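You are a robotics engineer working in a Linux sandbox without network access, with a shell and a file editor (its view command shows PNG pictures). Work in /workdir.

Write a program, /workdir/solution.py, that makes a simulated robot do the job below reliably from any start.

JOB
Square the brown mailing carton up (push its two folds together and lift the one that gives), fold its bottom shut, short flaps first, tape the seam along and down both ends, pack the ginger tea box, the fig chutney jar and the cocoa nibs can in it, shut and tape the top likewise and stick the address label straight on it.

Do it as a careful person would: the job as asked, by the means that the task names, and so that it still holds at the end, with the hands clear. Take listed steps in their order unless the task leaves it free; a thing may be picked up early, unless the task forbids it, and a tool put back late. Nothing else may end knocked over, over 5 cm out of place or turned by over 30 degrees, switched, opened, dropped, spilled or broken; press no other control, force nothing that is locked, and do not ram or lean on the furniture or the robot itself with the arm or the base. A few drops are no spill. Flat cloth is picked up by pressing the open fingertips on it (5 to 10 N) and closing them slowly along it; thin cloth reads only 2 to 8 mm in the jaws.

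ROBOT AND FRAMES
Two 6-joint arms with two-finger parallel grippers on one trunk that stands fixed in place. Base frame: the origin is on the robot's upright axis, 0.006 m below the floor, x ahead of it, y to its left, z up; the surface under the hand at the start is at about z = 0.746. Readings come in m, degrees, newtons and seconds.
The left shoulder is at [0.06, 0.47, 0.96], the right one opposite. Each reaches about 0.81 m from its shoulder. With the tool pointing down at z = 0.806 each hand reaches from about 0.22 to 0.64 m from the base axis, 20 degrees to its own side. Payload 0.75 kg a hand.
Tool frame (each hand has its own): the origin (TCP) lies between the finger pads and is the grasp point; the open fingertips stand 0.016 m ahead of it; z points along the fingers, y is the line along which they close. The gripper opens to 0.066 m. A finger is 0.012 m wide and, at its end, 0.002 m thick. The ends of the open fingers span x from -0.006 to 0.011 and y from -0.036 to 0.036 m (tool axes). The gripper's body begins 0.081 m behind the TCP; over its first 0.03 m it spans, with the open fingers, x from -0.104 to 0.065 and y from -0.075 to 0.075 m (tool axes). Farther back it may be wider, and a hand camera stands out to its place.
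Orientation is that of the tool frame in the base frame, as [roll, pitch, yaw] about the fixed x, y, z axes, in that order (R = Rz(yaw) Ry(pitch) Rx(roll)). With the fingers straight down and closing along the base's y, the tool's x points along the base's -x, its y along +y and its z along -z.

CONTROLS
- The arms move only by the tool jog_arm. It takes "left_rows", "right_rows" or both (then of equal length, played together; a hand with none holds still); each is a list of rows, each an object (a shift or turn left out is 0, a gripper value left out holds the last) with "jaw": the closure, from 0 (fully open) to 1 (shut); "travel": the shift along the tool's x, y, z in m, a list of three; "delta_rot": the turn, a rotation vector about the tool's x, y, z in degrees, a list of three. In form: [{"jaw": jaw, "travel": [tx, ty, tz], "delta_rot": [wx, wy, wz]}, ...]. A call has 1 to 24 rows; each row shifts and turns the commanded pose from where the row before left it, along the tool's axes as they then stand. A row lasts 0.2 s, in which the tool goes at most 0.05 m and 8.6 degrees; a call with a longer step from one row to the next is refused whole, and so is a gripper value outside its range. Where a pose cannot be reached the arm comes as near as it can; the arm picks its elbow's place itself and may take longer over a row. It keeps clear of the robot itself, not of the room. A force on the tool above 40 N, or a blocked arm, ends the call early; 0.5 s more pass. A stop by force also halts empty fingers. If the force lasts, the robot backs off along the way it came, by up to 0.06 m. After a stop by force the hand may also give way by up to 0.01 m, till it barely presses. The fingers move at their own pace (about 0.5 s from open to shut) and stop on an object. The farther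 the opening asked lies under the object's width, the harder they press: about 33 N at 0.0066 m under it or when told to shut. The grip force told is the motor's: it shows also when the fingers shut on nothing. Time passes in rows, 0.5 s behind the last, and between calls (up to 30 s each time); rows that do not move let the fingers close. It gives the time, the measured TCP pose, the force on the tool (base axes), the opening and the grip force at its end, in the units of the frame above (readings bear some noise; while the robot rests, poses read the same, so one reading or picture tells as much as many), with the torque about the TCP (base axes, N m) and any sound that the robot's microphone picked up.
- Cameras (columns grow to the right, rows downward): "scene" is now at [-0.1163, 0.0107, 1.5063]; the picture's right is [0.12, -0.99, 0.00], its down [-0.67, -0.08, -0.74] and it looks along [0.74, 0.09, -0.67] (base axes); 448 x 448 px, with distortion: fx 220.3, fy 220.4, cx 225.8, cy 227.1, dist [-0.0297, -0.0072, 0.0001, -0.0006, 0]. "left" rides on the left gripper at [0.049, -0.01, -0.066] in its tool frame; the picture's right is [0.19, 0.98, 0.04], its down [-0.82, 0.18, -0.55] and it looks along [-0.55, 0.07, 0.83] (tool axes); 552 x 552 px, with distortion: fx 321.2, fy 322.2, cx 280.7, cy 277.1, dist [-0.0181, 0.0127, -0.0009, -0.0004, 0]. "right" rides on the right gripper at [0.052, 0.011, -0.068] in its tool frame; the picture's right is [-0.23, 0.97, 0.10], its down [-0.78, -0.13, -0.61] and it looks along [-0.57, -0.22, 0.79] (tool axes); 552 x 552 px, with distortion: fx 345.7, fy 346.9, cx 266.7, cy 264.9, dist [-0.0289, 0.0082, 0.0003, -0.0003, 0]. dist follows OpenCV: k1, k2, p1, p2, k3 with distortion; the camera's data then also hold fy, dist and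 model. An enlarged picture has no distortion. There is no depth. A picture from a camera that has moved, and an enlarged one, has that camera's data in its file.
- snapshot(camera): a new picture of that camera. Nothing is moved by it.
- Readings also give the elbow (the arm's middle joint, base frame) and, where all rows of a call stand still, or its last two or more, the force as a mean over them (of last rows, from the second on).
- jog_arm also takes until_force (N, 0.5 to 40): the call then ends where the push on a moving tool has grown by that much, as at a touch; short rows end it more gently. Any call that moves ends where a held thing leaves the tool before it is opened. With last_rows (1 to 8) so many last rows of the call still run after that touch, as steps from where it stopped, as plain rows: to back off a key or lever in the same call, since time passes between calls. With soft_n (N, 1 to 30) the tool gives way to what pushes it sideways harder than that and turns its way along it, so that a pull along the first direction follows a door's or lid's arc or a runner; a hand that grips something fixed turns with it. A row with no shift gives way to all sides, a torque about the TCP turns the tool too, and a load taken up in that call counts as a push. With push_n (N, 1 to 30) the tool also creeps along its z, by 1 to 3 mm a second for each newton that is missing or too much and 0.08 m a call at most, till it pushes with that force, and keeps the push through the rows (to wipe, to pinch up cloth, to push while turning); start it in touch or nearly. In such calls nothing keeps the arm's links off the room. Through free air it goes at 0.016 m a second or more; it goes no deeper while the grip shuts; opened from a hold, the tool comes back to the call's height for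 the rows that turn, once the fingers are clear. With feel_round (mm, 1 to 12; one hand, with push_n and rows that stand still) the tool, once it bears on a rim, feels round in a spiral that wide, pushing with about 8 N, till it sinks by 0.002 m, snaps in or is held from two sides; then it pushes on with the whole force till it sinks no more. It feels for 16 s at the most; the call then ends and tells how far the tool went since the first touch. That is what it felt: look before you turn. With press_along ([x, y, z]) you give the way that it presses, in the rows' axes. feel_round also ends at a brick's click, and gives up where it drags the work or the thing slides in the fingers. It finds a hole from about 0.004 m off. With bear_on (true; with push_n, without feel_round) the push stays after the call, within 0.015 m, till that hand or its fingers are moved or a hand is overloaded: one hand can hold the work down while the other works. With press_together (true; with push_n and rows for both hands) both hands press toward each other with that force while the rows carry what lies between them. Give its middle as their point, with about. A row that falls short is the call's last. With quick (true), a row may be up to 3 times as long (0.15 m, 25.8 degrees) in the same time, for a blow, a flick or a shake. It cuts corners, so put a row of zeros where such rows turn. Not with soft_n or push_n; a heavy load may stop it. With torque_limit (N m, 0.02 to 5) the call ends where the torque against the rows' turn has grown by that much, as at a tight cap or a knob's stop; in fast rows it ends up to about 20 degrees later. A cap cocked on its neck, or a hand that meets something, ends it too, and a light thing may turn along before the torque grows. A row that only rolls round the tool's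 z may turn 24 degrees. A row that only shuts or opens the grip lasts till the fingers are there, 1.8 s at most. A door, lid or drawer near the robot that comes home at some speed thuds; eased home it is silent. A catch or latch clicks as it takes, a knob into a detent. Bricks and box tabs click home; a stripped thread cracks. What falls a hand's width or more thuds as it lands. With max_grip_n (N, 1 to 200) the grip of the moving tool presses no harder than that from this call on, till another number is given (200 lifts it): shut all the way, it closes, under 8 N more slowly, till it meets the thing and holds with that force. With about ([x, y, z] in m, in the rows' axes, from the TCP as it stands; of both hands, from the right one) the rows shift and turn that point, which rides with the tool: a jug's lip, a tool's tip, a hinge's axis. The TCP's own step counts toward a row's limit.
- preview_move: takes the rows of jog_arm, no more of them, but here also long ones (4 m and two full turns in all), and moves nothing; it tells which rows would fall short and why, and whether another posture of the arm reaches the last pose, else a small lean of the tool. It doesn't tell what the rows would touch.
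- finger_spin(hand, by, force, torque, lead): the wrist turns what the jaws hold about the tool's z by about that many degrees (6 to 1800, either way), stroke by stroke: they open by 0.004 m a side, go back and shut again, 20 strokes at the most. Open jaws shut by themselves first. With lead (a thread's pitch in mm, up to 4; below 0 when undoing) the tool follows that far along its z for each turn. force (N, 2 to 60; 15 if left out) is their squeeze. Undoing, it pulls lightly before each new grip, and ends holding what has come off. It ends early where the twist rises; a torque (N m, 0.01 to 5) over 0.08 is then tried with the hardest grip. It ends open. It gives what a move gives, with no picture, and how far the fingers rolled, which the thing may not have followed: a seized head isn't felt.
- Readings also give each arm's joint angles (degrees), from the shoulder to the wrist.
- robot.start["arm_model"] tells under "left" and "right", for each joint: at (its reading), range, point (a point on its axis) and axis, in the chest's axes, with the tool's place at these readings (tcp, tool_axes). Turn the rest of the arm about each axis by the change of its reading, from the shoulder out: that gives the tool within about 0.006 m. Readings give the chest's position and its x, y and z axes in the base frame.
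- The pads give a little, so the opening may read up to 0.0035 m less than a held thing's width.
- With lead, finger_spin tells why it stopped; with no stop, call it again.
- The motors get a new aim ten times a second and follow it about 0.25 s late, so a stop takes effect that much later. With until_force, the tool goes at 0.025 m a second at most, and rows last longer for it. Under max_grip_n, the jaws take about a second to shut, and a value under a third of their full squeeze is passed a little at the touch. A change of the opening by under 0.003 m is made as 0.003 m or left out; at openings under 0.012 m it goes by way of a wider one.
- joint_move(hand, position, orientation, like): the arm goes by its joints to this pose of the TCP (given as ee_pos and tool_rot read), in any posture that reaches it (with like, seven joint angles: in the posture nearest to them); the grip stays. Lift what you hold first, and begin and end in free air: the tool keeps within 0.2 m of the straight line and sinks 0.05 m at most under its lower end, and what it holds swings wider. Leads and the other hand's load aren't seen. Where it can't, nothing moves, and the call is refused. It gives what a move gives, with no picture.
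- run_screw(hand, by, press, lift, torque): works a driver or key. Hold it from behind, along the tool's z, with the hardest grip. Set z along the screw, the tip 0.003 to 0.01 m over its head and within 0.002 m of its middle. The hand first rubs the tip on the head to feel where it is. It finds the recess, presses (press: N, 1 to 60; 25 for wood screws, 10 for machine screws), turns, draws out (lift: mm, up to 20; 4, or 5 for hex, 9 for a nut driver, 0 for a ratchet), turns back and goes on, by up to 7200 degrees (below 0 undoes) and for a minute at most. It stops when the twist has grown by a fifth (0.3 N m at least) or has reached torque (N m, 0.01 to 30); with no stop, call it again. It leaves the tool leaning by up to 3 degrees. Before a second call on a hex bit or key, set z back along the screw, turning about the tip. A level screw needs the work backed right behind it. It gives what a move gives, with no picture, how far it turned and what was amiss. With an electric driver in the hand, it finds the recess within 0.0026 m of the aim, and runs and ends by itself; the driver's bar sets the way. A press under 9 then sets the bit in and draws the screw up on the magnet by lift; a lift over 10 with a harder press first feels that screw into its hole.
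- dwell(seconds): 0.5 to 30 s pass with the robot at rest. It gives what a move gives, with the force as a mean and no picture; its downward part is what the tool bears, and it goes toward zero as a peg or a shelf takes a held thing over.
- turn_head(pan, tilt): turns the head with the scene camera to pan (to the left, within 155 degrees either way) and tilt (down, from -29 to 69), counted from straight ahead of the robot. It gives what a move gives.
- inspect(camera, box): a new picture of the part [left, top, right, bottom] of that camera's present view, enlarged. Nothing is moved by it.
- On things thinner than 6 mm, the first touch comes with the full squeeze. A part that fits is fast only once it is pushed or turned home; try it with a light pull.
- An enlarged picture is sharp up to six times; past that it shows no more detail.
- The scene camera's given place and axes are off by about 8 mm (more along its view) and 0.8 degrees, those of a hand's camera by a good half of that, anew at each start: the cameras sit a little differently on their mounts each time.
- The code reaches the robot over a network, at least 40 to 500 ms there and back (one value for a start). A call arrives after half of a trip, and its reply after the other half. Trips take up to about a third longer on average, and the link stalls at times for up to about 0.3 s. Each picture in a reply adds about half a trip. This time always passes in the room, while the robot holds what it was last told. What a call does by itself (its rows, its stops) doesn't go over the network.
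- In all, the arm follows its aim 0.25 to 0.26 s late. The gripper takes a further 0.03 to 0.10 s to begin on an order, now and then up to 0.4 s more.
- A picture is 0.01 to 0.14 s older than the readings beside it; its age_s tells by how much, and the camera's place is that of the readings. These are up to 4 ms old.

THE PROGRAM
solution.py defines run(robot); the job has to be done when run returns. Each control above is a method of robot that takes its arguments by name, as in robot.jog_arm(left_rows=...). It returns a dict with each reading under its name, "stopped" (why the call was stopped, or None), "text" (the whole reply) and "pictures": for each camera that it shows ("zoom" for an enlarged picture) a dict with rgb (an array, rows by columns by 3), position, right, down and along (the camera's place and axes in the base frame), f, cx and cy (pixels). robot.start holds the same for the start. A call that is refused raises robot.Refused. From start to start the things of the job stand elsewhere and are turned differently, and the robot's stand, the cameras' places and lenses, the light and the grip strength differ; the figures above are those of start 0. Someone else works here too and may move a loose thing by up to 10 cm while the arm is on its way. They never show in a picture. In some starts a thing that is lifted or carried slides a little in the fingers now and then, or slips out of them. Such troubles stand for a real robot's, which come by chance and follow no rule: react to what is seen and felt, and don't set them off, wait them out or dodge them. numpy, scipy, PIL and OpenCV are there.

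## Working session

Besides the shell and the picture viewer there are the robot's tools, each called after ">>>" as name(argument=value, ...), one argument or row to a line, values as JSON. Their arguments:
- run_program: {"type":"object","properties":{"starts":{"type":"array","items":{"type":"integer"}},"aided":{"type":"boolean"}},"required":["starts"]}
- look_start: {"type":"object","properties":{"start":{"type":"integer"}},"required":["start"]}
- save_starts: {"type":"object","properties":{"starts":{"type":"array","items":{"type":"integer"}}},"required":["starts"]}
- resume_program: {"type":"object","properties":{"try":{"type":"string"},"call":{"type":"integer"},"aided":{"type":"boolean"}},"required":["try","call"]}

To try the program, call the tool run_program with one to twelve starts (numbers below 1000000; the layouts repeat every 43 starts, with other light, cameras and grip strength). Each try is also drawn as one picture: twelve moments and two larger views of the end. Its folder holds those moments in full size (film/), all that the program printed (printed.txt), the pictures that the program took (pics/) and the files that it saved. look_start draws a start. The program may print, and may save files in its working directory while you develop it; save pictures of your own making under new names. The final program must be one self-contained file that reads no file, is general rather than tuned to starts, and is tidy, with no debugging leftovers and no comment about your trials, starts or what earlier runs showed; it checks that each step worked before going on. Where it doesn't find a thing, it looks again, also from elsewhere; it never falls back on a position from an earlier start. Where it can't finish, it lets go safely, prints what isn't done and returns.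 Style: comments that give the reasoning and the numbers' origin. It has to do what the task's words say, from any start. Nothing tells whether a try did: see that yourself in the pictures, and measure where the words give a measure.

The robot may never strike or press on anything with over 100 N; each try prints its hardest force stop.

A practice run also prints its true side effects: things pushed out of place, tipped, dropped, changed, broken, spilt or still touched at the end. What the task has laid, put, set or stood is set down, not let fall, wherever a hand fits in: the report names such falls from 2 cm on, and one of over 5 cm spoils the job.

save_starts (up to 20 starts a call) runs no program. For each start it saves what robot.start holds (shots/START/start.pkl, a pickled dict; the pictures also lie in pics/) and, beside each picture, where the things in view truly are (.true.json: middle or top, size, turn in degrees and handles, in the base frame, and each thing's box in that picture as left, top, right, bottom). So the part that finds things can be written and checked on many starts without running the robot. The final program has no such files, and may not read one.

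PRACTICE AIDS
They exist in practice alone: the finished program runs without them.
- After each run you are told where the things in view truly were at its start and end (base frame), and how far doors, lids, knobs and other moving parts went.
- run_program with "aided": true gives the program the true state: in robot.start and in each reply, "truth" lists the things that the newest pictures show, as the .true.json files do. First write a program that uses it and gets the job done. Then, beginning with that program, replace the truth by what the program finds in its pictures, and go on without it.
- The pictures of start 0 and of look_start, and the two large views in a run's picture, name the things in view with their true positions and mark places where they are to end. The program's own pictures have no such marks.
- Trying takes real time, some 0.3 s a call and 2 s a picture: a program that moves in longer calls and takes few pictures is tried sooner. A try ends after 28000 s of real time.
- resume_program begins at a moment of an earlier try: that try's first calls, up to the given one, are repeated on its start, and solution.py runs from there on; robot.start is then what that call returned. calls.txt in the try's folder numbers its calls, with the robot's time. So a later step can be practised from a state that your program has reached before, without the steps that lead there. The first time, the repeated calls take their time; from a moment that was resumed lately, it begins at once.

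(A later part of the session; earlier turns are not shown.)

```bash
cd /workdir; cat src/1_geometry.py src/2_arms.py
```

```text
"""Squares up a flat mailing carton, shuts and tapes its bottom, packs three goods, shuts and
tapes its top and labels it.

Lengths are in m, angles in degrees and forces in N, in the base frame unless said otherwise.
Sizes of the robot come from its description and arm model; sizes of the carton, the tape gun
and the label feeder are those of the articles, measured in calibrated pictures.

From top to bottom: geometry, the arms, pictures, finding things, calibration, the hands' poses
for each step, choosing where to work, and the job.
"""
import functools
import itertools
from types import SimpleNamespace

import cv2
import numpy as np
from scipy.spatial.transform import Rotation


class Trouble(Exception):
    """A step cannot be done, or did not work."""


class Astray(Trouble):
    """An arm did not take the posture that was meant."""


# ---------------------------------------------------------------------------------- geometry

X, Y, Z = np.eye(3)
ZERO = np.zeros(3)
norm = np.linalg.norm
ramp = np.interp


def vec(*values):
    return np.array(values, float)


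def unit(v):
    return v / (norm(v, axis=-1, keepdims=True) + 1e-12)


def sin(angle):
    return np.sin(np.radians(angle))


def cos(angle):
    return np.cos(np.radians(angle))


def atan2(y, x):
    return np.degrees(np.arctan2(y, x))


def wrapped(angle, period=360):
    return (angle + period / 2) % period - period / 2


def heading(yaw):
    return np.stack([cos(yaw), sin(yaw), 0 * cos(yaw)], -1)


def turn(axis, angle):
    """The rotation about the axis 'x', 'y' or 'z'; an array of angles gives an array of them."""
    k = 'xyz'.index(axis)
    i, j = (k + 1) % 3, (k + 2) % 3
    R = np.zeros(np.shape(angle) + (3, 3))
    R[..., k, k] = 1
    R[..., i, i] = R[..., j, j] = cos(angle)
    R[..., j, i] = sin(angle)
    R[..., i, j] = -R[..., j, i]
    return R


def twist(vector):
    return cv2.Rodrigues(np.radians(vector))[0]


def twist_of(R):
    return Rotation.from_matrix(R).as_rotvec(degrees=True)


def tool(yaw, tilt, spin=0):
    """The tool's axes with the fingers `tilt` off straight down, pointing towards `yaw`.
    Without `spin` the jaws close level and the hand's bulky side (-x) is the upper one."""
    return turn('z', yaw) @ turn('y', 180 - tilt) @ turn('z', spin)


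class Pose:
    """A place `p` with axes `R`; for a hand also the force `push` that it exerts there."""

    def __init__(self, p=ZERO, R=np.eye(3), push=ZERO):
        self.p, self.R, self.push = np.asarray(p, float), R, push

    def __matmul__(self, other):
        """Carries a pose, a list of them or points from this frame into its parent."""
        if isinstance(other, Pose):
            return Pose(self.p + self.R @ other.p, self.R @ other.R, self.R @ other.push)
        if isinstance(other, list):
            return [self @ item for item in other]
        return self.p + other @ self.R.T

    def inverse(self):
        return Pose(-self.R.T @ self.p, self.R.T)

    def shifted(self, by, push=ZERO):
        return Pose(self.p + by, self.R, push)

    def toward(self, other, shares):
        spin = twist_of(self.R.T @ other.R)
        return [Pose(self.p + (other.p - self.p) * s, self.R @ twist(spin * s),
                     self.push + (other.push - self.push) * s) for s in shares]

    @property
    def yaw(self):
        return atan2(self.R[1, 0], self.R[0, 0])


def standing(p, yaw):
    return Pose(p, turn('z', yaw))


def block(frame, low, high):
    """An obstacle between two corners given in `frame`: (pose of its middle, half sizes)."""
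    return frame @ Pose(np.add(low, high) / 2), np.subtract(high, low) / 2


def distance_to(blocks, points):
    """How far each point is from the nearest block; negative inside one."""
    least = np.full(points.shape[:-1], 1.0)
    for pose, half in blocks:
        out = np.abs((points - pose.p) @ pose.R) - half
        outside = np.sqrt((np.maximum(out, 0) ** 2).sum(-1))
        least = np.minimum(least, outside + np.minimum(out.max(-1), 0))
    return least


def lattice(*axes):
    return np.array(list(itertools.product(*axes)), float)


# -------------------------------------------------------------------------------------- arms

# The chain of the arm model: the upper arm is cranked, and the three wrist axes meet in a point.
UPPER_ARM, CRANK, FOREARM, HAND = .3058, 11.24, .3, .1998
JOINT_LOW = vec(-175, -104, 2, -175, -105, -175)
JOINT_HIGH = vec(175, 70, 160, 175, 126, 175)
# How the soft joints lag behind their motors' aim: stiffness (N m / rad), the angle that
# friction holds back, and per m of lever of the arm's own weight, the droop and further friction.
STIFFNESS = vec(150, 265, 227, 78, 37, 10)
FRICTION = vec(.19, .25, .46, .24, .26, .2)
DROOP, DRAG = vec(0, 2, 1.25, 5, 3, 0), vec(0, 1.4, 0, 0, 0, 0)

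# The fingers end in an edge along the tool's x: its middle, and its corners on the hand's slim
# and bulky sides.
TIP, HEEL, TOE = vec(.003, 0, .016), vec(.009, 0, .016), vec(-.003, 0, .016)
WIDE, AMPLE = .066, .02
NOTHING = np.zeros((0, 4))
# The hand as balls (x, y, z, radius): the rail, the camera, the housing on the bulky side with
# its bracket, the motor. Then one finger, with y counted outwards from its pad.
HAND_BALLS = np.array([(.002, y, -.086, .027) for y in (-.055, -.028, 0, .028, .055)] + [
    (.052, 0, -.08, .022), (-.09, 0, -.118, .035), (-.045, 0, -.12, .025),
    (0, 0, -.125, .036), (0, 0, -.165, .04), (0, 0, -.2, .045)])
FINGER_BALLS = np.array([(.003, .002, .011, .005), (.003, .005, -.004, .01),
                         (.003, .009, -.025, .016), (.002, .01, -.052, .026)])
# The robot's own plate, and the foot of each arm on it.
BODY = [block(Pose(), (-.2, -.61, .75), (.182, .61, .835))] + [
    block(Pose((.06, y, .8)), (-half, -half, 0), (half, half, height))
    for y in (.47, -.47) for half, height in ((.075, .12), (.055, .19))]


class Arm:
    """One arm: its kinematics, its bulk and what its motors were last told."""

    def __init__(self, side):
        self.side = side
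        sign = 1 if side == 'left' else -1
        self.mirror = vec(-sign, 1, 1, -sign, 1, -sign)
        self.told = Pose((.06, .47 * sign, .96))
        self.shoulder = self.told       # how the arm truly stands, from the calibration
        self.offset = np.zeros(6)       # true angles less the readings, likewise
        self.seat = Pose()              # how its camera sits, likewise
        self.read = np.zeros(6)         # the last readings
        self.motors = np.zeros(6)       # the angles that the motors aim at
        self.q = np.zeros(6)            # the true angles that this is meant to give
        self.slide = np.zeros(6)        # which way each joint last moved, -1 to 1
        self.push = ZERO
        self.width = WIDE               # the jaws' opening as read
        self.hold()

    def hold(self, balls=NOTHING, weight=0, middle=ZERO, point=TIP):
        """Notes what the hand carries (tool frame) and the point with which it then pushes."""
        self.load, self.weight, self.middle, self.point = balls, weight, middle, point

    def links(self, q):
        """Elbow, wrist, the tool's axes and the six joint axes, for one posture or many."""
        waist = self.shoulder.R @ turn('z', q[..., 0])
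        elbow = self.shoulder.p + waist @ turn('y', q[..., 1] + CRANK) @ Z * UPPER_ARM
        fore = waist @ turn('y', q[..., 1] + q[..., 2]) @ turn('z', q[..., 3])
        R = fore @ turn('y', q[..., 4]) @ turn('z', q[..., 5])
        axes = np.stack([waist @ Z, waist @ Y, waist @ Y, fore @ Z, fore @ Y, R @ Z], -2)
        return elbow, elbow + fore @ Z * FOREARM, R, axes

    def pose_at(self, q):
        _, wrist, R, _ = self.links(q)
        return Pose(wrist + R @ Z * HAND, R)

    @property
    def aim(self):
        """Where the hand is meant to be."""
        return self.pose_at(self.q).shifted(ZERO, self.push)

    @property
    def pose(self):
        """Where the hand is."""
        return self.pose_at(self.read + self.offset)

    def as_told(self, q):
        """The pose that the robot itself takes these angles to give."""
        return self.told @ self.shoulder.inverse() @ self.pose_at(q)

    def camera(self, told, read):
        """Where the hand's camera truly was, from its told place at these readings."""
        return self.pose_at(read + self.offset) @ self.as_told(read).inverse() @ told @ self.seat

    def travel_left(self, q):
        motors = q - self.offset
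        return np.minimum(motors - JOINT_LOW, JOINT_HIGH - motors).min(-1)

    def solve(self, poses, bend):
        """The postures along a way, elbow up and with the wrist bent to the side `bend` (1 or -1).
        With them, how far the way keeps from a stretched arm, a joint's end and a straight wrist
        (where two joints whirl), on the scale of a clearance: 2 mm for a degree."""
        R = self.shoulder.R.T @ np.array([pose.R for pose in poses])
        x, y, z = (self.shoulder.inverse() @ np.array([pose.p for pose in poses]) - R[..., 2] * HAND).T
        span = np.sqrt(x * x + y * y + z * z)
        slope, waist = atan2(np.hypot(x, y), z), atan2(y, x)
        upper, lower = (np.degrees(np.arccos(np.clip((a * a + span * span - b * b) / (2 * a * span), -1, 1)))
                        for a, b in ((UPPER_ARM, FOREARM), (FOREARM, UPPER_ARM)))
        W = turn('y', -slope - lower) @ turn('z', -waist) @ R
        q = np.column_stack([waist, slope - upper - CRANK, upper + lower + CRANK,
                             atan2(bend * W[:, 1, 2], bend * W[:, 0, 2]),
                             bend * atan2(np.hypot(W[:, 0, 2], W[:, 1, 2]), W[:, 2, 2]),
                             atan2(bend * W[:, 2, 1], -bend * W[:, 2, 0])])
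        leap = np.abs(np.diff(q, axis=0)).max(initial=0)
        angle = min(self.travel_left(q).min() - 2, np.abs(q[:, 4]).min() - 4, 130 - leap)
        return q, min(.002 * angle, .595 - span.max())

    def balls(self, q, width=None, load=None):
        """Middles and radii of the balls round the load, fingers, hand, forearm and upper arm."""
        elbow, wrist, R, _ = self.links(np.atleast_2d(q))
        finger = FINGER_BALLS + vec(0, (self.width if width is None else width) / 2, 0, 0)
        hand = np.vstack([self.load if load is None else load,
                          finger, finger * vec(1, -1, 1, 1), HAND_BALLS])
        along = np.linspace(.2, 1, 5)[:, None]
        middles = [wrist[:, None] + (hand[:, :3] + Z * HAND) @ R.transpose(0, 2, 1),
                   wrist[:, None] + (elbow - wrist)[:, None] * along,
                   elbow[:, None] + (self.shoulder.p - elbow)[:, None] * along[:3]]
        return np.concatenate(middles, 1), np.r_[hand[:, 3], np.full(8, .045)]

    def clearance(self, q, blocks, other=None, **bulk):
        """For each posture, the gap to the blocks, to the other arm and to its own links."""
        middles, radii = self.balls(q, **bulk)
        # The last eleven balls are the wrist and the links: four adjoin the hand, and one the foot.
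        gap = (distance_to(blocks, middles) - radii)[:, :-1].min(1)
        pairs = [(middles[:, :-11], radii[:-11], middles[:, -7:], radii[-7:] - .01)]
        if other:
            pairs.append((middles, radii, *other.balls(other.q)))
        for a, ra, b, rb in pairs:
            apart = np.sqrt(((a[:, :, None] - b[:, None]) ** 2).sum(-1)) - ra[:, None] - rb
            gap = np.minimum(gap, apart.min((1, 2)))
        return gap

    def choose(self, ways, blocks, other=None, enough=AMPLE, **bulk):
        """Of several ways (lists of poses) the first with enough to spare in reach and room, or else
        the one with the most: its margin, the way and its postures."""
        best = None
        for way in ways:
            options = [self.solve(way, bend) for bend in (1, -1)]
            for path, margin in sorted(options, key=lambda option: np.abs(option[0][0] - self.q).max()):
                if best is None or margin > best.margin:
                    margin = min(margin, self.clearance(path, blocks, other, **bulk).min(), AMPLE)
                    if best is None or margin > best.margin:
                        best = SimpleNamespace(margin=margin, way=way, path=path)
            if best.margin >= enough:
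                break
        return best

    def lag(self, q, push):
        """By how much the joints rest short of their motors' aim."""
        elbow, wrist, R, axes = self.links(q)
        origins = np.array([self.shoulder.p, self.shoulder.p, elbow, wrist, wrist, wrist])
        torque = sum((np.cross(axes, wrist + R @ (Z * HAND + point) - origins) @ force)
                     for point, force in ((self.point, push), (self.middle, Z * self.weight)))
        lever = (np.outer([1.6, 1.6, 0, 0, 0, 0], elbow - self.shoulder.p)
                 + np.outer([1.2, 1.2, 1.2, 0, 0, 0], wrist - elbow) + R @ Z * .05)
        lever = np.cross(axes, lever) @ Z
        return np.degrees(torque / STIFFNESS) + DROOP * lever + (FRICTION + DRAG * abs(lever)) * self.slide

    def lead(self, q, push):
        """Notes the next posture and gives the motors' aim that makes up for the joints' lag."""
        # Friction takes its full value within a tenth of a degree.
        self.slide = np.clip(self.slide + 10 * (q - self.q), -1, 1)
        self.q, self.push = q, push
        return q - self.offset + self.lag(q, push)

    def row(self, motors):
        """The jog_arm row that takes the commanded pose on to these angles."""
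        step = self.pose_at(self.motors).inverse() @ self.pose_at(motors)
        self.motors = motors
        return {'travel': step.p.tolist(), 'delta_rot': twist_of(step.R).tolist()}

    def rows_between(self, a, b):
        """How many rows a step takes, a little under jog_arm's 0.05 m and 8.6 degrees each."""
        step = self.pose_at(a).inverse() @ self.pose_at(b)
        return max(norm(step.p) / .045, norm(twist_of(step.R)) / 7.8, np.abs(b - a).max() / 9)

    def restart(self):
        """After a stop, the robot commands the pose that it has measured."""
        self.motors, self.q = self.read, self.read + self.offset
        self.slide, self.push = np.zeros(6), ZERO


class Rig:
    """Moves the two arms."""

    def __init__(self, robot):
        self.robot = robot
        self.arms = self.left, self.right = Arm('left'), Arm('right')
        self.sounds = ''
        self.dice = np.random.default_rng(0)
        self.note(robot.start)
        for arm in self.arms:
            arm.restart()

    def other(self, arm):
        return self.right if arm is self.left else self.left

    def note(self, reply):
        for arm in self.arms:
            if arm.side + '_joint angles' in reply:
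                arm.read = np.delete(reply[arm.side + '_joint angles'], 2) * arm.mirror
                arm.width = reply[arm.side + '_grip_width']
        self.sounds += ''.join(line for line in reply['text'].splitlines() if 'heard' in line)
        return reply

    def call(self, control, **arguments):
        try:
            return self.note(getattr(self.robot, control)(**arguments))
        except self.robot.Refused as refusal:
            raise Trouble(f'{control} was refused: {refusal}') from None

    def anchor(self, arm):
        """Rows are relative; a joint_move on the spot makes the commanded pose a known one."""
        arm.restart()
        arm.motors = arm.lead(arm.q, ZERO)
        pose = arm.as_told(arm.motors)
        self.call('joint_move', hand=arm.side, position=pose.p.tolist(),
                  orientation=Rotation.from_matrix(pose.R).as_euler('xyz', degrees=True).tolist(),
                  like=np.insert(arm.motors * arm.mirror, 2, 0).tolist())

    def play(self, paths, width=None, **options):
        """Plays {arm: [(posture, push), ...]} together, an entry a row where the limits allow."""
        rows = {arm: [] for arm in paths}
        for entries in zip(*paths.values()):
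            legs = [(arm, arm.motors, arm.lead(*entry)) for arm, entry in zip(paths, entries)]
            parts = 1 + int(max(arm.rows_between(a, b) for arm, a, b in legs))
            for arm, a, b in legs:
                rows[arm] += [arm.row(a + (b - a) * (k + 1) / parts) for k in range(parts)]
        if width is not None:
            for arm in paths:
                rows[arm][0]['jaw'] = float(np.clip(1 - width / WIDE, 0, 1))
        for first in range(0, max(map(len, rows.values())), 24):
            reply = self.call('jog_arm', **options,
                              **{arm.side + '_rows': rows[arm][first:first + 24] for arm in paths})
            if reply['stopped']:
                for arm in paths:
                    arm.restart()
                raise Trouble(f'a move was stopped: {reply["stopped"]}')
            if 'out of reach' in reply['text']:
                break
        if 'out of reach' in reply['text'] or any(np.abs(arm.read - arm.motors).max() > 25 for arm in paths):
            for arm in paths:
                self.anchor(arm)
            raise Astray('an arm could not follow its way')

    def trace(self, ways, step=.02, width=None):
        """Takes {arm: [pose, ...]} along straight lines, in step; `step` is the way per row."""
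        lines = {arm: [arm.aim] for arm in ways}
        for poses in zip(*ways.values()):
            legs = [(lines[arm][-1], pose) for arm, pose in zip(ways, poses)]
            # A turn counts like the way of a point 0.15 m out; a push grows by 3 N a row at most.
            count = 1 + int(max(max(norm(b.p - a.p) / step, norm(b.push - a.push) / 3,
                                    norm(twist_of(a.R.T @ b.R)) / min(6, 380 * step))
                                for a, b in legs))
            for arm, (a, b) in zip(ways, legs):
                lines[arm] += a.toward(b, np.arange(1, count + 1) / count)
        paths = {}
        for arm, line in lines.items():
            path, margin = arm.solve(line, np.sign(arm.q[4]))
            if margin < -.006:
                raise Trouble(f'the {arm.side} arm cannot reach along its way')
            paths[arm] = [(q, pose.push) for q, pose in zip(path, line)][1:]
        self.play(paths, width)

    def go(self, arm, *poses, **how):
        self.trace({arm: poses}, **how)

    def both(self, pairs, **how):
        self.trace(dict(zip(self.arms, zip(*pairs))), **how)

    def jaws(self, arm, width, force=200):
        self.play({arm: [(arm.q, arm.push)]}, width, max_grip_n=force)

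    def route(self, arm, goal, blocks):
        """A clear path by the joints: straight, or else by way of one raised posture near each end."""
        def line(a, b):
            return np.linspace(a, b, 2 + int(np.abs((b - a) * vec(2, 2, 2, 1, 1, 1)).max() / 5))

        def gaps(path):
            return arm.clearance(path, blocks, self.other(arm))

        # Keep 2.5 cm off everything; near an end that is closer, no closer than that end.
        ends = np.array([arm.q, goal])
        end_gaps = gaps(ends) - .003

        def clear(a, b):
            path = line(a, b)
            from_ends = np.abs(path[:, None] - ends).max(-1)
            return (gaps(path) > np.minimum(.025, (end_gaps + .0007 * from_ends).min(1))).all()

        if clear(*ends):
            return list(ends)
        exits = [[end] for end in ends]
        for spread in (6, 12, 20, 30, 45):
            for end, found in zip(ends, exits):
                for _ in range(10):
                    via = end + spread * (self.dice.normal(size=6) * vec(1, .5, .7, 1, 1, 1)
                                          - vec(0, 1, 0, 0, 0, 0))
                    if arm.travel_left(via) > 5 and via[2] > 25 and via[1] > -50 and clear(end, via):
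                        found.append(via)
            ways = sorted(([arm.q, a, b, goal] for a, b in itertools.product(*exits)),
                          key=lambda way: norm(np.diff(way, axis=0), axis=1).sum())
            for way in ways[:20] + ways[20::1 + len(ways) // 40]:
                if clear(way[1], way[2]):
                    return way
        raise Trouble(f'the {arm.side} arm finds no clear way')

    def travel(self, arm, goal, blocks, width=None, tries=3):
        """Takes the arm to a posture through free air, easing in and out; slower with a load."""
        corners = self.route(arm, goal, blocks)
        fine = np.vstack([np.linspace(a, b, 8) for a, b in zip(corners, corners[1:])])
        length = np.cumsum([0] + [arm.rows_between(a, b) for a, b in zip(fine, fine[1:])])
        time = np.linspace(0, 1, 3 + int(length[-1] * (2.2 if len(arm.load) else 1.4)))[1:]
        done = (time - np.sin(2 * np.pi * time) / 20) * length[-1]
        path = np.column_stack([ramp(done, length, joint) for joint in fine.T])
        try:
            self.play({arm: [(q, ZERO) for q in path]}, width)
        except Astray:
            # Where the wrist passes through straight, the robot may lose track; go on from there.
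            if tries == 1:
                raise
            self.travel(arm, goal, blocks, width, tries - 1)
```

```bash
cd /workdir; cat src/3_pictures.py src/4_things.py
```

```text
# ---------------------------------------------------------------------------------- pictures

# Light and colour cast vary so much that the table can have the hue of the tea box or of the
# jar's lid. So things are found by their outlines, and a colour only has to be plausible:
# these are generous ranges of green / red, blue / green and brightness.
COLOURS = {'red': ((0, .55, 60), (.6, 1.5, 255)), 'yellow': ((.72, 0, 100), (1.15, .7, 255)),
           'pale': ((.78, .78, 100), (1.25, 1.3, 255)), 'dark': ((.65, .65, 0), (2, 2, 130))}
DIRECTIONS = 12


class View:
    """An undistorted picture and its camera, whose axes are right, down and along the view."""

    def __init__(self, picture):
        axes = np.column_stack([picture[name] for name in ('right', 'down', 'along')])
        self.camera = Pose(picture['position'], Rotation.from_matrix(axes).as_matrix())
        self.rgb, self.focal = picture['rgb'], picture['f']
        self.centre = vec(picture['cx'], picture['cy'])
        self.hidden = np.pad(np.zeros(np.subtract(self.rgb.shape[:2], 2), np.uint8), 1, constant_values=1)

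    def project(self, points):
        local = (points - self.camera.p) @ self.camera.R
        return self.centre + self.focal * local[..., :2] / np.maximum(local[..., 2:], .01)

    def scale(self, points):
        """Pixels per metre."""
        return self.focal / np.maximum((points - self.camera.p) @ self.camera.R[:, 2], .01)

    def index(self, pixels):
        rows, columns = self.hidden.shape
        return (np.clip(pixels[..., 1] + .5, 0, rows - 1).astype(int),
                np.clip(pixels[..., 0] + .5, 0, columns - 1).astype(int))

    def hide(self, blocks=(), middles=(), radii=()):
        """Marks what blocks and balls cover: there, a missing edge says nothing."""
        for pose, half in blocks:
            corners = self.project(pose @ (lattice(*[(-1, 1)] * 3) * half))
            cv2.fillConvexPoly(self.hidden, cv2.convexHull(np.int32(corners)), 1)
        for middle, radius in zip(middles, radii):
            size = int(radius * self.scale(middle))
            if size < .6 * self.focal:      # a larger one is beside or behind a hand's own camera
                cv2.circle(self.hidden, np.int32(self.project(middle)), size, 1, -1)

    def tints(self):
        red, green, blue = cv2.split(cv2.blur(np.float32(self.rgb), (5, 5)) + 1)
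        return np.dstack([green / red, blue / green, np.maximum(red, blue)])

    def likeness(self, colour, pixels):
        """From 0 to 1, how well the pixels pass for one of COLOURS."""
        at = self.index(pixels)
        beyond = (self.tints[at] - np.clip(self.tints[at], *COLOURS[colour])) / (.1, .12, 30)
        return np.where(self.hidden[at], .7, np.exp(-(beyond ** 2).sum(-1)))

    def edges(self):
        """For each direction and pixel, how far off the nearest faint and the nearest clear edge
        of that direction lie. Hue counts double, as shadows and glints have none."""
        lab = cv2.cvtColor(np.float32(self.rgb) / 255, cv2.COLOR_RGB2Lab) * np.float32([1, 2, 1.5])
        lab = cv2.GaussianBlur(lab, (0, 0), 1)
        across, down = (cv2.Sobel(lab, -1, *order) for order in ((1, 0), (0, 1)))
        a, b = (cv2.GaussianBlur(part.sum(2), (0, 0), 1.5)
                for part in (2 * across * down, across ** 2 - down ** 2))
        direction = np.degrees(np.arctan2(a, b)) / 2 + 90
        found = [cv2.Canny(np.int16(10 * across), np.int16(10 * down), limit, 1.5 * limit, L2gradient=True)
                 for limit in (70, 200)]
        return np.array([np.dstack([cv2.distanceTransform(np.uint8((edge == 0) | (abs(wrapped(direction - angle, 180)) > 17)),
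                                                          cv2.DIST_L2, 3) for edge in found])
                         for angle in np.arange(DIRECTIONS) * 180 / DIRECTIONS]).clip(0, 1000)


class Outline:
    """Fits a model to pictures.

    A model is a function of its sizes that gives lines (colour or None, corners). A closed line
    is a face, and counts only from the side from which it runs anticlockwise. The model stands
    in `frame`, moved by x, y and yaw; `ranges` gives each of these and each size to be found,
    as (least, most) or as one number for either way. Without a yaw, the thing is round and
    its model is turned towards each camera.
    """

    def __init__(self, model, frame, **ranges):
        self.model, self.frame, self.names = model, frame, list(ranges)
        low, high = np.transpose([span if np.ndim(span) else (-span, span) for span in ranges.values()])
        self.middle, self.half = (low + high) / 2, (high - low) / 2
        self.dice = np.random.default_rng(0)
        lines, self.extent = self.corners(self.dice.uniform(-1, 1, (100, len(low))), ZERO)
        ends = np.cumsum([len(line) for _, line in lines])
        self.lines = [(colour, line[0] is line[-1], end - len(line), end - 1)
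                      for (colour, line), end in zip(lines, ends)]
        # Some 150 samples, spread evenly along the lines.
        lengths = norm(np.diff(self.extent, axis=1), axis=2).mean(0)
        lengths[ends[:-1] - 1] = 0
        counts = np.ceil(130 * lengths / lengths.sum()).astype(int)
        self.sides = np.repeat(np.arange(len(counts)), counts)
        self.shares = np.concatenate([(np.arange(n) + .5) / n for n in counts if n])[:, None]

    def values(self, guesses):
        """Guesses run from -1 to 1 over each range."""
        return dict(zip(self.names, (self.middle + self.half * guesses).T))

    def corners(self, guesses, eye):
        sizes = self.values(guesses)
        away = (self.frame.p - eye) @ self.frame.R
        x, y, yaw = (np.reshape(sizes.pop(name, unset), (-1, 1))
                     for name, unset in (('x', 0), ('y', 0), ('yaw', atan2(away[1], away[0]))))
        lines = self.model(**sizes)
        local = np.empty((3, len(guesses), sum(len(line) for _, line in lines)))
        for k, corner in enumerate(corner for _, line in lines for corner in line):
            local[0, :, k], local[1, :, k], local[2, :, k] = corner
        u, v, w = local
        return lines, self.frame @ np.dstack([x + u * cos(yaw) - v * sin(yaw),
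                                              y + u * sin(yaw) + v * cos(yaw), w])

    def score(self, view, guesses, slack, unseen):
        """For each guess, the share of its outline that lies within about `slack` of an edge,
        less for wrong colours. Hidden parts count as poor, with the weight `unseen`."""
        pixels = view.project(self.corners(guesses, view.camera.p)[1])
        steps = np.diff(pixels, axis=1)
        weight, colours = np.ones(steps.shape[:2]), []
        for colour, closed, first, last in self.lines:
            points, runs = pixels[:, first:last], steps[:, first:last]
            if closed:
                area = (points[..., 1] * runs[..., 0] - points[..., 0] * runs[..., 1]).sum(1)
                weight[area < 0, first:last] = 0
            if colour:
                inside = .75 * points + .25 * points.mean(1, keepdims=True)
                colours.append(view.likeness(colour, inside[:, ::1 + (last - first) // 8]).mean(1))
        direction = np.rint(atan2(steps[..., 1], steps[..., 0]) * DIRECTIONS / 180).astype(int) % DIRECTIONS
        at = view.index(pixels[:, self.sides] + steps[:, self.sides] * self.shares)
        off = view.edges[(direction[:, self.sides], *at)] / np.float32(max(1.5, slack * view.scale(self.frame.p)))
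        near, hidden = 1 / (1 + off ** 2), view.hidden[at]
        weight = weight[:, self.sides] * np.where(hidden, unseen, 1) + 1e-9
        share = (np.where(hidden, .3, (near[..., 0] + near[..., 1]) / 2) * weight).sum(1) / weight.sum(1)
        return share - .4 * (1 - np.mean(colours or [1], 0))

    def fit(self, views):
        """Strews guesses over the ranges, then lets the best of them climb while the slack
        shrinks. Gives the pose, the sizes and the quality (0 to 1) of the winner."""
        def scores(guesses, slack, unseen=.5):
            return np.mean([self.score(view, guesses, slack, unseen) for view in views], 0)

        n = len(self.names)
        seen = np.hstack([view.project(self.corners(np.eye(n + 1, n) / 100, view.camera.p)[1])
                          / view.scale(self.frame.p) for view in views])
        moves = 100 * (seen[:-1] - seen[-1]).reshape(n, -1)

        def strides(slack):
            """Changes of a guess that move the outline by about the slack."""
            return np.linalg.cholesky(np.linalg.inv(moves @ moves.T / seen.shape[1] / slack ** 2 + np.eye(n)))

        slack = max(.006, norm(self.extent[0].std(0)) / 8)
        count = int(np.clip(np.prod(1.5 / np.diag(strides(slack))), 1000, 40000))
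        guesses = self.dice.uniform(-1, 1, (count, n))
        marks = np.concatenate([scores(guesses[k:k + 1000], slack) for k in range(0, count, 1000)])
        for slack, keep in zip(np.geomspace(slack, .0004, 30), np.geomspace(80, 4, 30).astype(int)):
            shape = (keep, 10 + 500 // keep, n)
            jumps = .6 * self.dice.standard_t(2, shape) * self.dice.integers(0, 2, shape)
            jumps[:, 0] = 0
            tries = np.clip(guesses[np.argsort(-marks)[:keep], None] + jumps @ strides(slack).T, -1, 1)
            marks = scores(tries.reshape(-1, n), slack).reshape(shape[:2])
            guesses, marks = tries[np.arange(keep), marks.argmax(1)], marks.max(1)
        self.best = guesses[[marks.argmax()]]
        sizes = self.values(self.best[0])
        x, y, yaw = (sizes.pop(name, 0) for name in ('x', 'y', 'yaw'))
        return SimpleNamespace(pose=self.frame @ standing((x, y, 0), yaw), **sizes,
                               quality=scores(self.best, .0025, unseen=.15)[0])
# -------------------------------------------------------------------------------- the things

# The carton. Its frame lies on the table under its middle, with x along the long walls, from
# the left hand to the right one, and y away from the robot. While it is flat or lies open on
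# its side, that is the middle of the long wall that it rests on.
LENGTH, WIDTH, WALL, FLAP, CARD = .2208, .1503, .101, .075, .0035
END, SIDE, TUBE = LENGTH / 2, WIDTH / 2, WALL / 2 + FLAP
FLAT = 2        # the angle at which its short walls lie while it is flat
# Its rim, the height of the upper short flaps' creases, when it stands on its open top flaps
# and when it stands on its shut bottom. The long flaps' creases lie one thickness higher.
BOTTOM_UP, UPRIGHT = TUBE + WALL / 2 - CARD, WALL
# The tape gun, lying on its side: x from the handle to the nose, z up from the tape's middle.
GUN_HALF = .029
ROLL, ROLL_RADIUS = vec(.04, .0095, 0), .053
ROLLER, ROLLER_RADIUS = vec(.1415, -.0505, 0), .012
HANDLE = vec(-.042, -.017, -.006)       # where it is gripped, close behind the roll
IN_JAWS = Pose(HANDLE, turn('x', -90))  # z from jaw to jaw: it can only slide in x, y and yaw
# The label lies on the feeder's top and juts out at its -y side.
FEEDER_TOP, LABEL_WIDTH, LABEL_LENGTH, LABEL_EDGE = .075, .076, .114, -.083


def face(*corners, colour=None):
    return colour, [*corners, corners[0]]


def line(*corners):
    return None, corners


def rectangle(x0, x1, y0, y1, z):
    return [(x0, y0, z), (x1, y0, z), (x1, y1, z), (x0, y1, z)]


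def circle(x, y, z, radius, angles=range(0, 360, 20)):
    return [(x + radius * cos(angle), y + radius * sin(angle), z) for angle in angles]


def walls(x0, x1, y0, y1, z0, z1):
    low, high = rectangle(x0, x1, y0, y1, z0), rectangle(x0, x1, y0, y1, z1)
    return [face(low[k - 1], low[k], high[k], high[k - 1]) for k in range(4)]


def cuboid(x0, x1, y0, y1, z0, z1, colour=None):
    return [face(*rectangle(x0, x1, y0, y1, z1), colour=colour), *walls(x0, x1, y0, y1, z0, z1)]


def flat_carton():
    """The upper layer: a short wall and a long one, with slots between their flaps."""
    crease, short = WIDTH - END, TUBE - CARD
    return [line(*[(x, y * side, z) for x, y, z in corners]) for side in (1, -1) for corners in (
        [(-END, 0, .007), (-END, WALL / 2, .007), (CARD - END, WALL / 2, .008), (CARD - END, short, .008),
         (crease - CARD, short, .013), (crease - CARD, WALL / 2, .013)],
        [(crease + CARD, WALL / 2, .013), (crease + CARD, TUBE, .013), (END + WIDTH - CARD, TUBE, .013),
         (END + WIDTH - CARD, WALL / 2, .013), (END + WIDTH, WALL / 2, .013), (END + WIDTH, 0, .013)])]


def lying_carton(skew, near):
    """On a long wall, with the short walls raised to the angle `skew`; its near end is at y = near."""
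    shift, top = WIDTH * cos(skew), WIDTH * sin(skew) + CARD
    left, right = shift - END, shift + END
    return [line((left, near, top), (-END, near, 0), (END, near, 0), (right, near, top)),
            face(*rectangle(left, right, near, TUBE, top)),
            face((-END, near, 0), (left, near, top), (left, TUBE, top), (-END, TUBE, 0))]


def standing_carton(rim, skew=90, **folds):
    """`folds` tells by how much each of the upper flaps in view is folded in."""
    def flap(angle, out, half, height, yaw):
        tip = out - FLAP * sin(angle), height + FLAP * cos(angle)
        return line(*[(x * cos(yaw) - y * sin(yaw), x * sin(yaw) + y * cos(yaw), z) for y, x, z in (
            (-half, out, height), (-half, *tip), (half, *tip), (half, out, height))])

    short, long = (END, SIDE - CARD, rim), (SIDE, END - CARD, rim + CARD)
    creases = {'left': (*short, 180), 'right': (*short, 0), 'near': (*long, -90), 'far': (*long, 90)}
    lines = [line((-END, SIDE, rim), (-END, SIDE, 0), (-END, -SIDE, 0), (END, -SIDE, 0), (END, -SIDE, rim)),
             line((-END, -SIDE, 0), (-END, -SIDE, rim)),
             *[flap(angle, *creases[name]) for name, angle in folds.items()]]
    return [line(*[(x + y * cos(skew), y, z) for x, y, z in corners]) for _, corners in lines]


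def shut_carton(rim, skew=90):
    top = [(x + y * cos(skew), y, z) for x, y, z in rectangle(-END, END, -SIDE, SIDE, rim + CARD)]
    return [*standing_carton(rim, skew), face(*top)]


def tape_gun():
    return [face(*circle(*ROLL[:2], .025, ROLL_RADIUS)),
            face(*circle(*ROLL[:2], .025, .037), colour='red'),
            # The small roller tells most about the turn when the handle is hidden: it counts twice.
            *[face(*circle(*ROLLER[:2], GUN_HALF, ROLLER_RADIUS), colour='dark')] * 2,
            *cuboid(-.1535, -.022, -.028, -.006, -.02, .012)]


def held_gun(flex=0):
    """The gun in the frame IN_JAWS; the fingers let it give sideways by the angle `flex`."""
    return [face(*[(x + z * sin(flex), y, z - x * sin(flex)) for x, y, z in IN_JAWS.inverse() @ np.array(corners[1:])],
                 colour=colour) for colour, corners in tape_gun()]


def label():
    return [face(*rectangle(-LABEL_LENGTH / 2, LABEL_LENGTH / 2, -LABEL_WIDTH / 2, LABEL_WIDTH / 2, 0), colour='pale')]


def feeder(edge=LABEL_EDGE):
    return [*cuboid(-.059, .059, -.05, .0565, 0, FEEDER_TOP, 'dark'),
            *[face(*rectangle(-LABEL_WIDTH / 2, LABEL_WIDTH / 2, edge, edge + LABEL_LENGTH, FEEDER_TOP),
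                   colour='pale')] * 2]


def leaflet():
    return [face((0, .212, 0), (0, -.212, 0), (.151, -.212, .263), (.151, .212, .263), colour='pale')]


def tea_box(length, width, height):
    return cuboid(-length / 2, length / 2, -width / 2, width / 2, 0, height, 'red')


def round_body(radius, height):
    """The sides and the rounded foot of an upright cylinder, seen from its -x side."""
    return line((0, radius, height), *circle(0, 0, .0045, radius, range(90, 271, 20)), (0, -radius, height))


def jar(width, height):
    return [face(*circle(0, 0, height, .42 * width), colour='yellow'), round_body(width / 2, .65 * height)]


def can(width, height):
    return [face(*circle(0, 0, height, width / 2), colour='pale'), round_body(width / 2, height)]


class Thing:
    """Something on the table: its model, the room that it takes (a function of what was seen),
    how far it may be turned (None if it is round), the ranges of its sizes, and how it was last
    seen or is expected."""

    def __init__(self, name, model, room, pose, turned, **sizes):
        self.name, self.model, self.room, self.turned, self.sizes = name, model, room, turned, sizes
        self.seen = SimpleNamespace(pose=pose, **{size: np.mean(span) for size, span in sizes.items()})

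    @property
    def pose(self):
        return self.seen.pose

    def blocks(self, pose=None):
        return [((pose or self.pose) @ middle, half) for middle, half in self.room(self.seen)]


def flat_room(_):
    return [block(Pose(), (-END, -TUBE, 0), (END + WIDTH, TUBE, .013))]


def lying_room(seen):
    shift = WIDTH * cos(seen.skew)
    return [block(Pose(), (min(shift, 0) - END, seen.near, 0), (max(shift, 0) + END, TUBE, WIDTH + CARD))]


def standing_room(seen):
    top = seen.rim + 2 * CARD + FLAP * cos(min(seen.near, seen.far))
    return [block(Pose(), (-END, -SIDE, 0), (END, SIDE, top))]


def shut_room(seen):
    return [block(Pose(), (-END, -SIDE, 0), (END, SIDE, seen.rim + 2 * CARD))]


def gun_room(_):
    return [block(Pose(), (-.154, -.03, -.029), (-.01, .03, .013)),
            block(Pose(), (-.014, -.045, -.029), (.094, .063, .029)),
            block(Pose(), (.09, -.063, -.029), (.154, 0, .029))]


def feeder_room(_):
    return [block(Pose(), (-.06, -.052, 0), (.06, .058, FEEDER_TOP)),
            block(Pose(), (-.04, LABEL_EDGE, .07), (.04, 0, FEEDER_TOP))]


def leaflet_room(_):
    return [block(Pose(R=turn('y', 30)), (0, -.212, 0), (.15, .212, .305))]


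def goods_room(seen):
    length = getattr(seen, 'length', seen.width)
    return [block(Pose(), (-length / 2, -seen.width / 2, 0), (length / 2, seen.width / 2, seen.height))]
```

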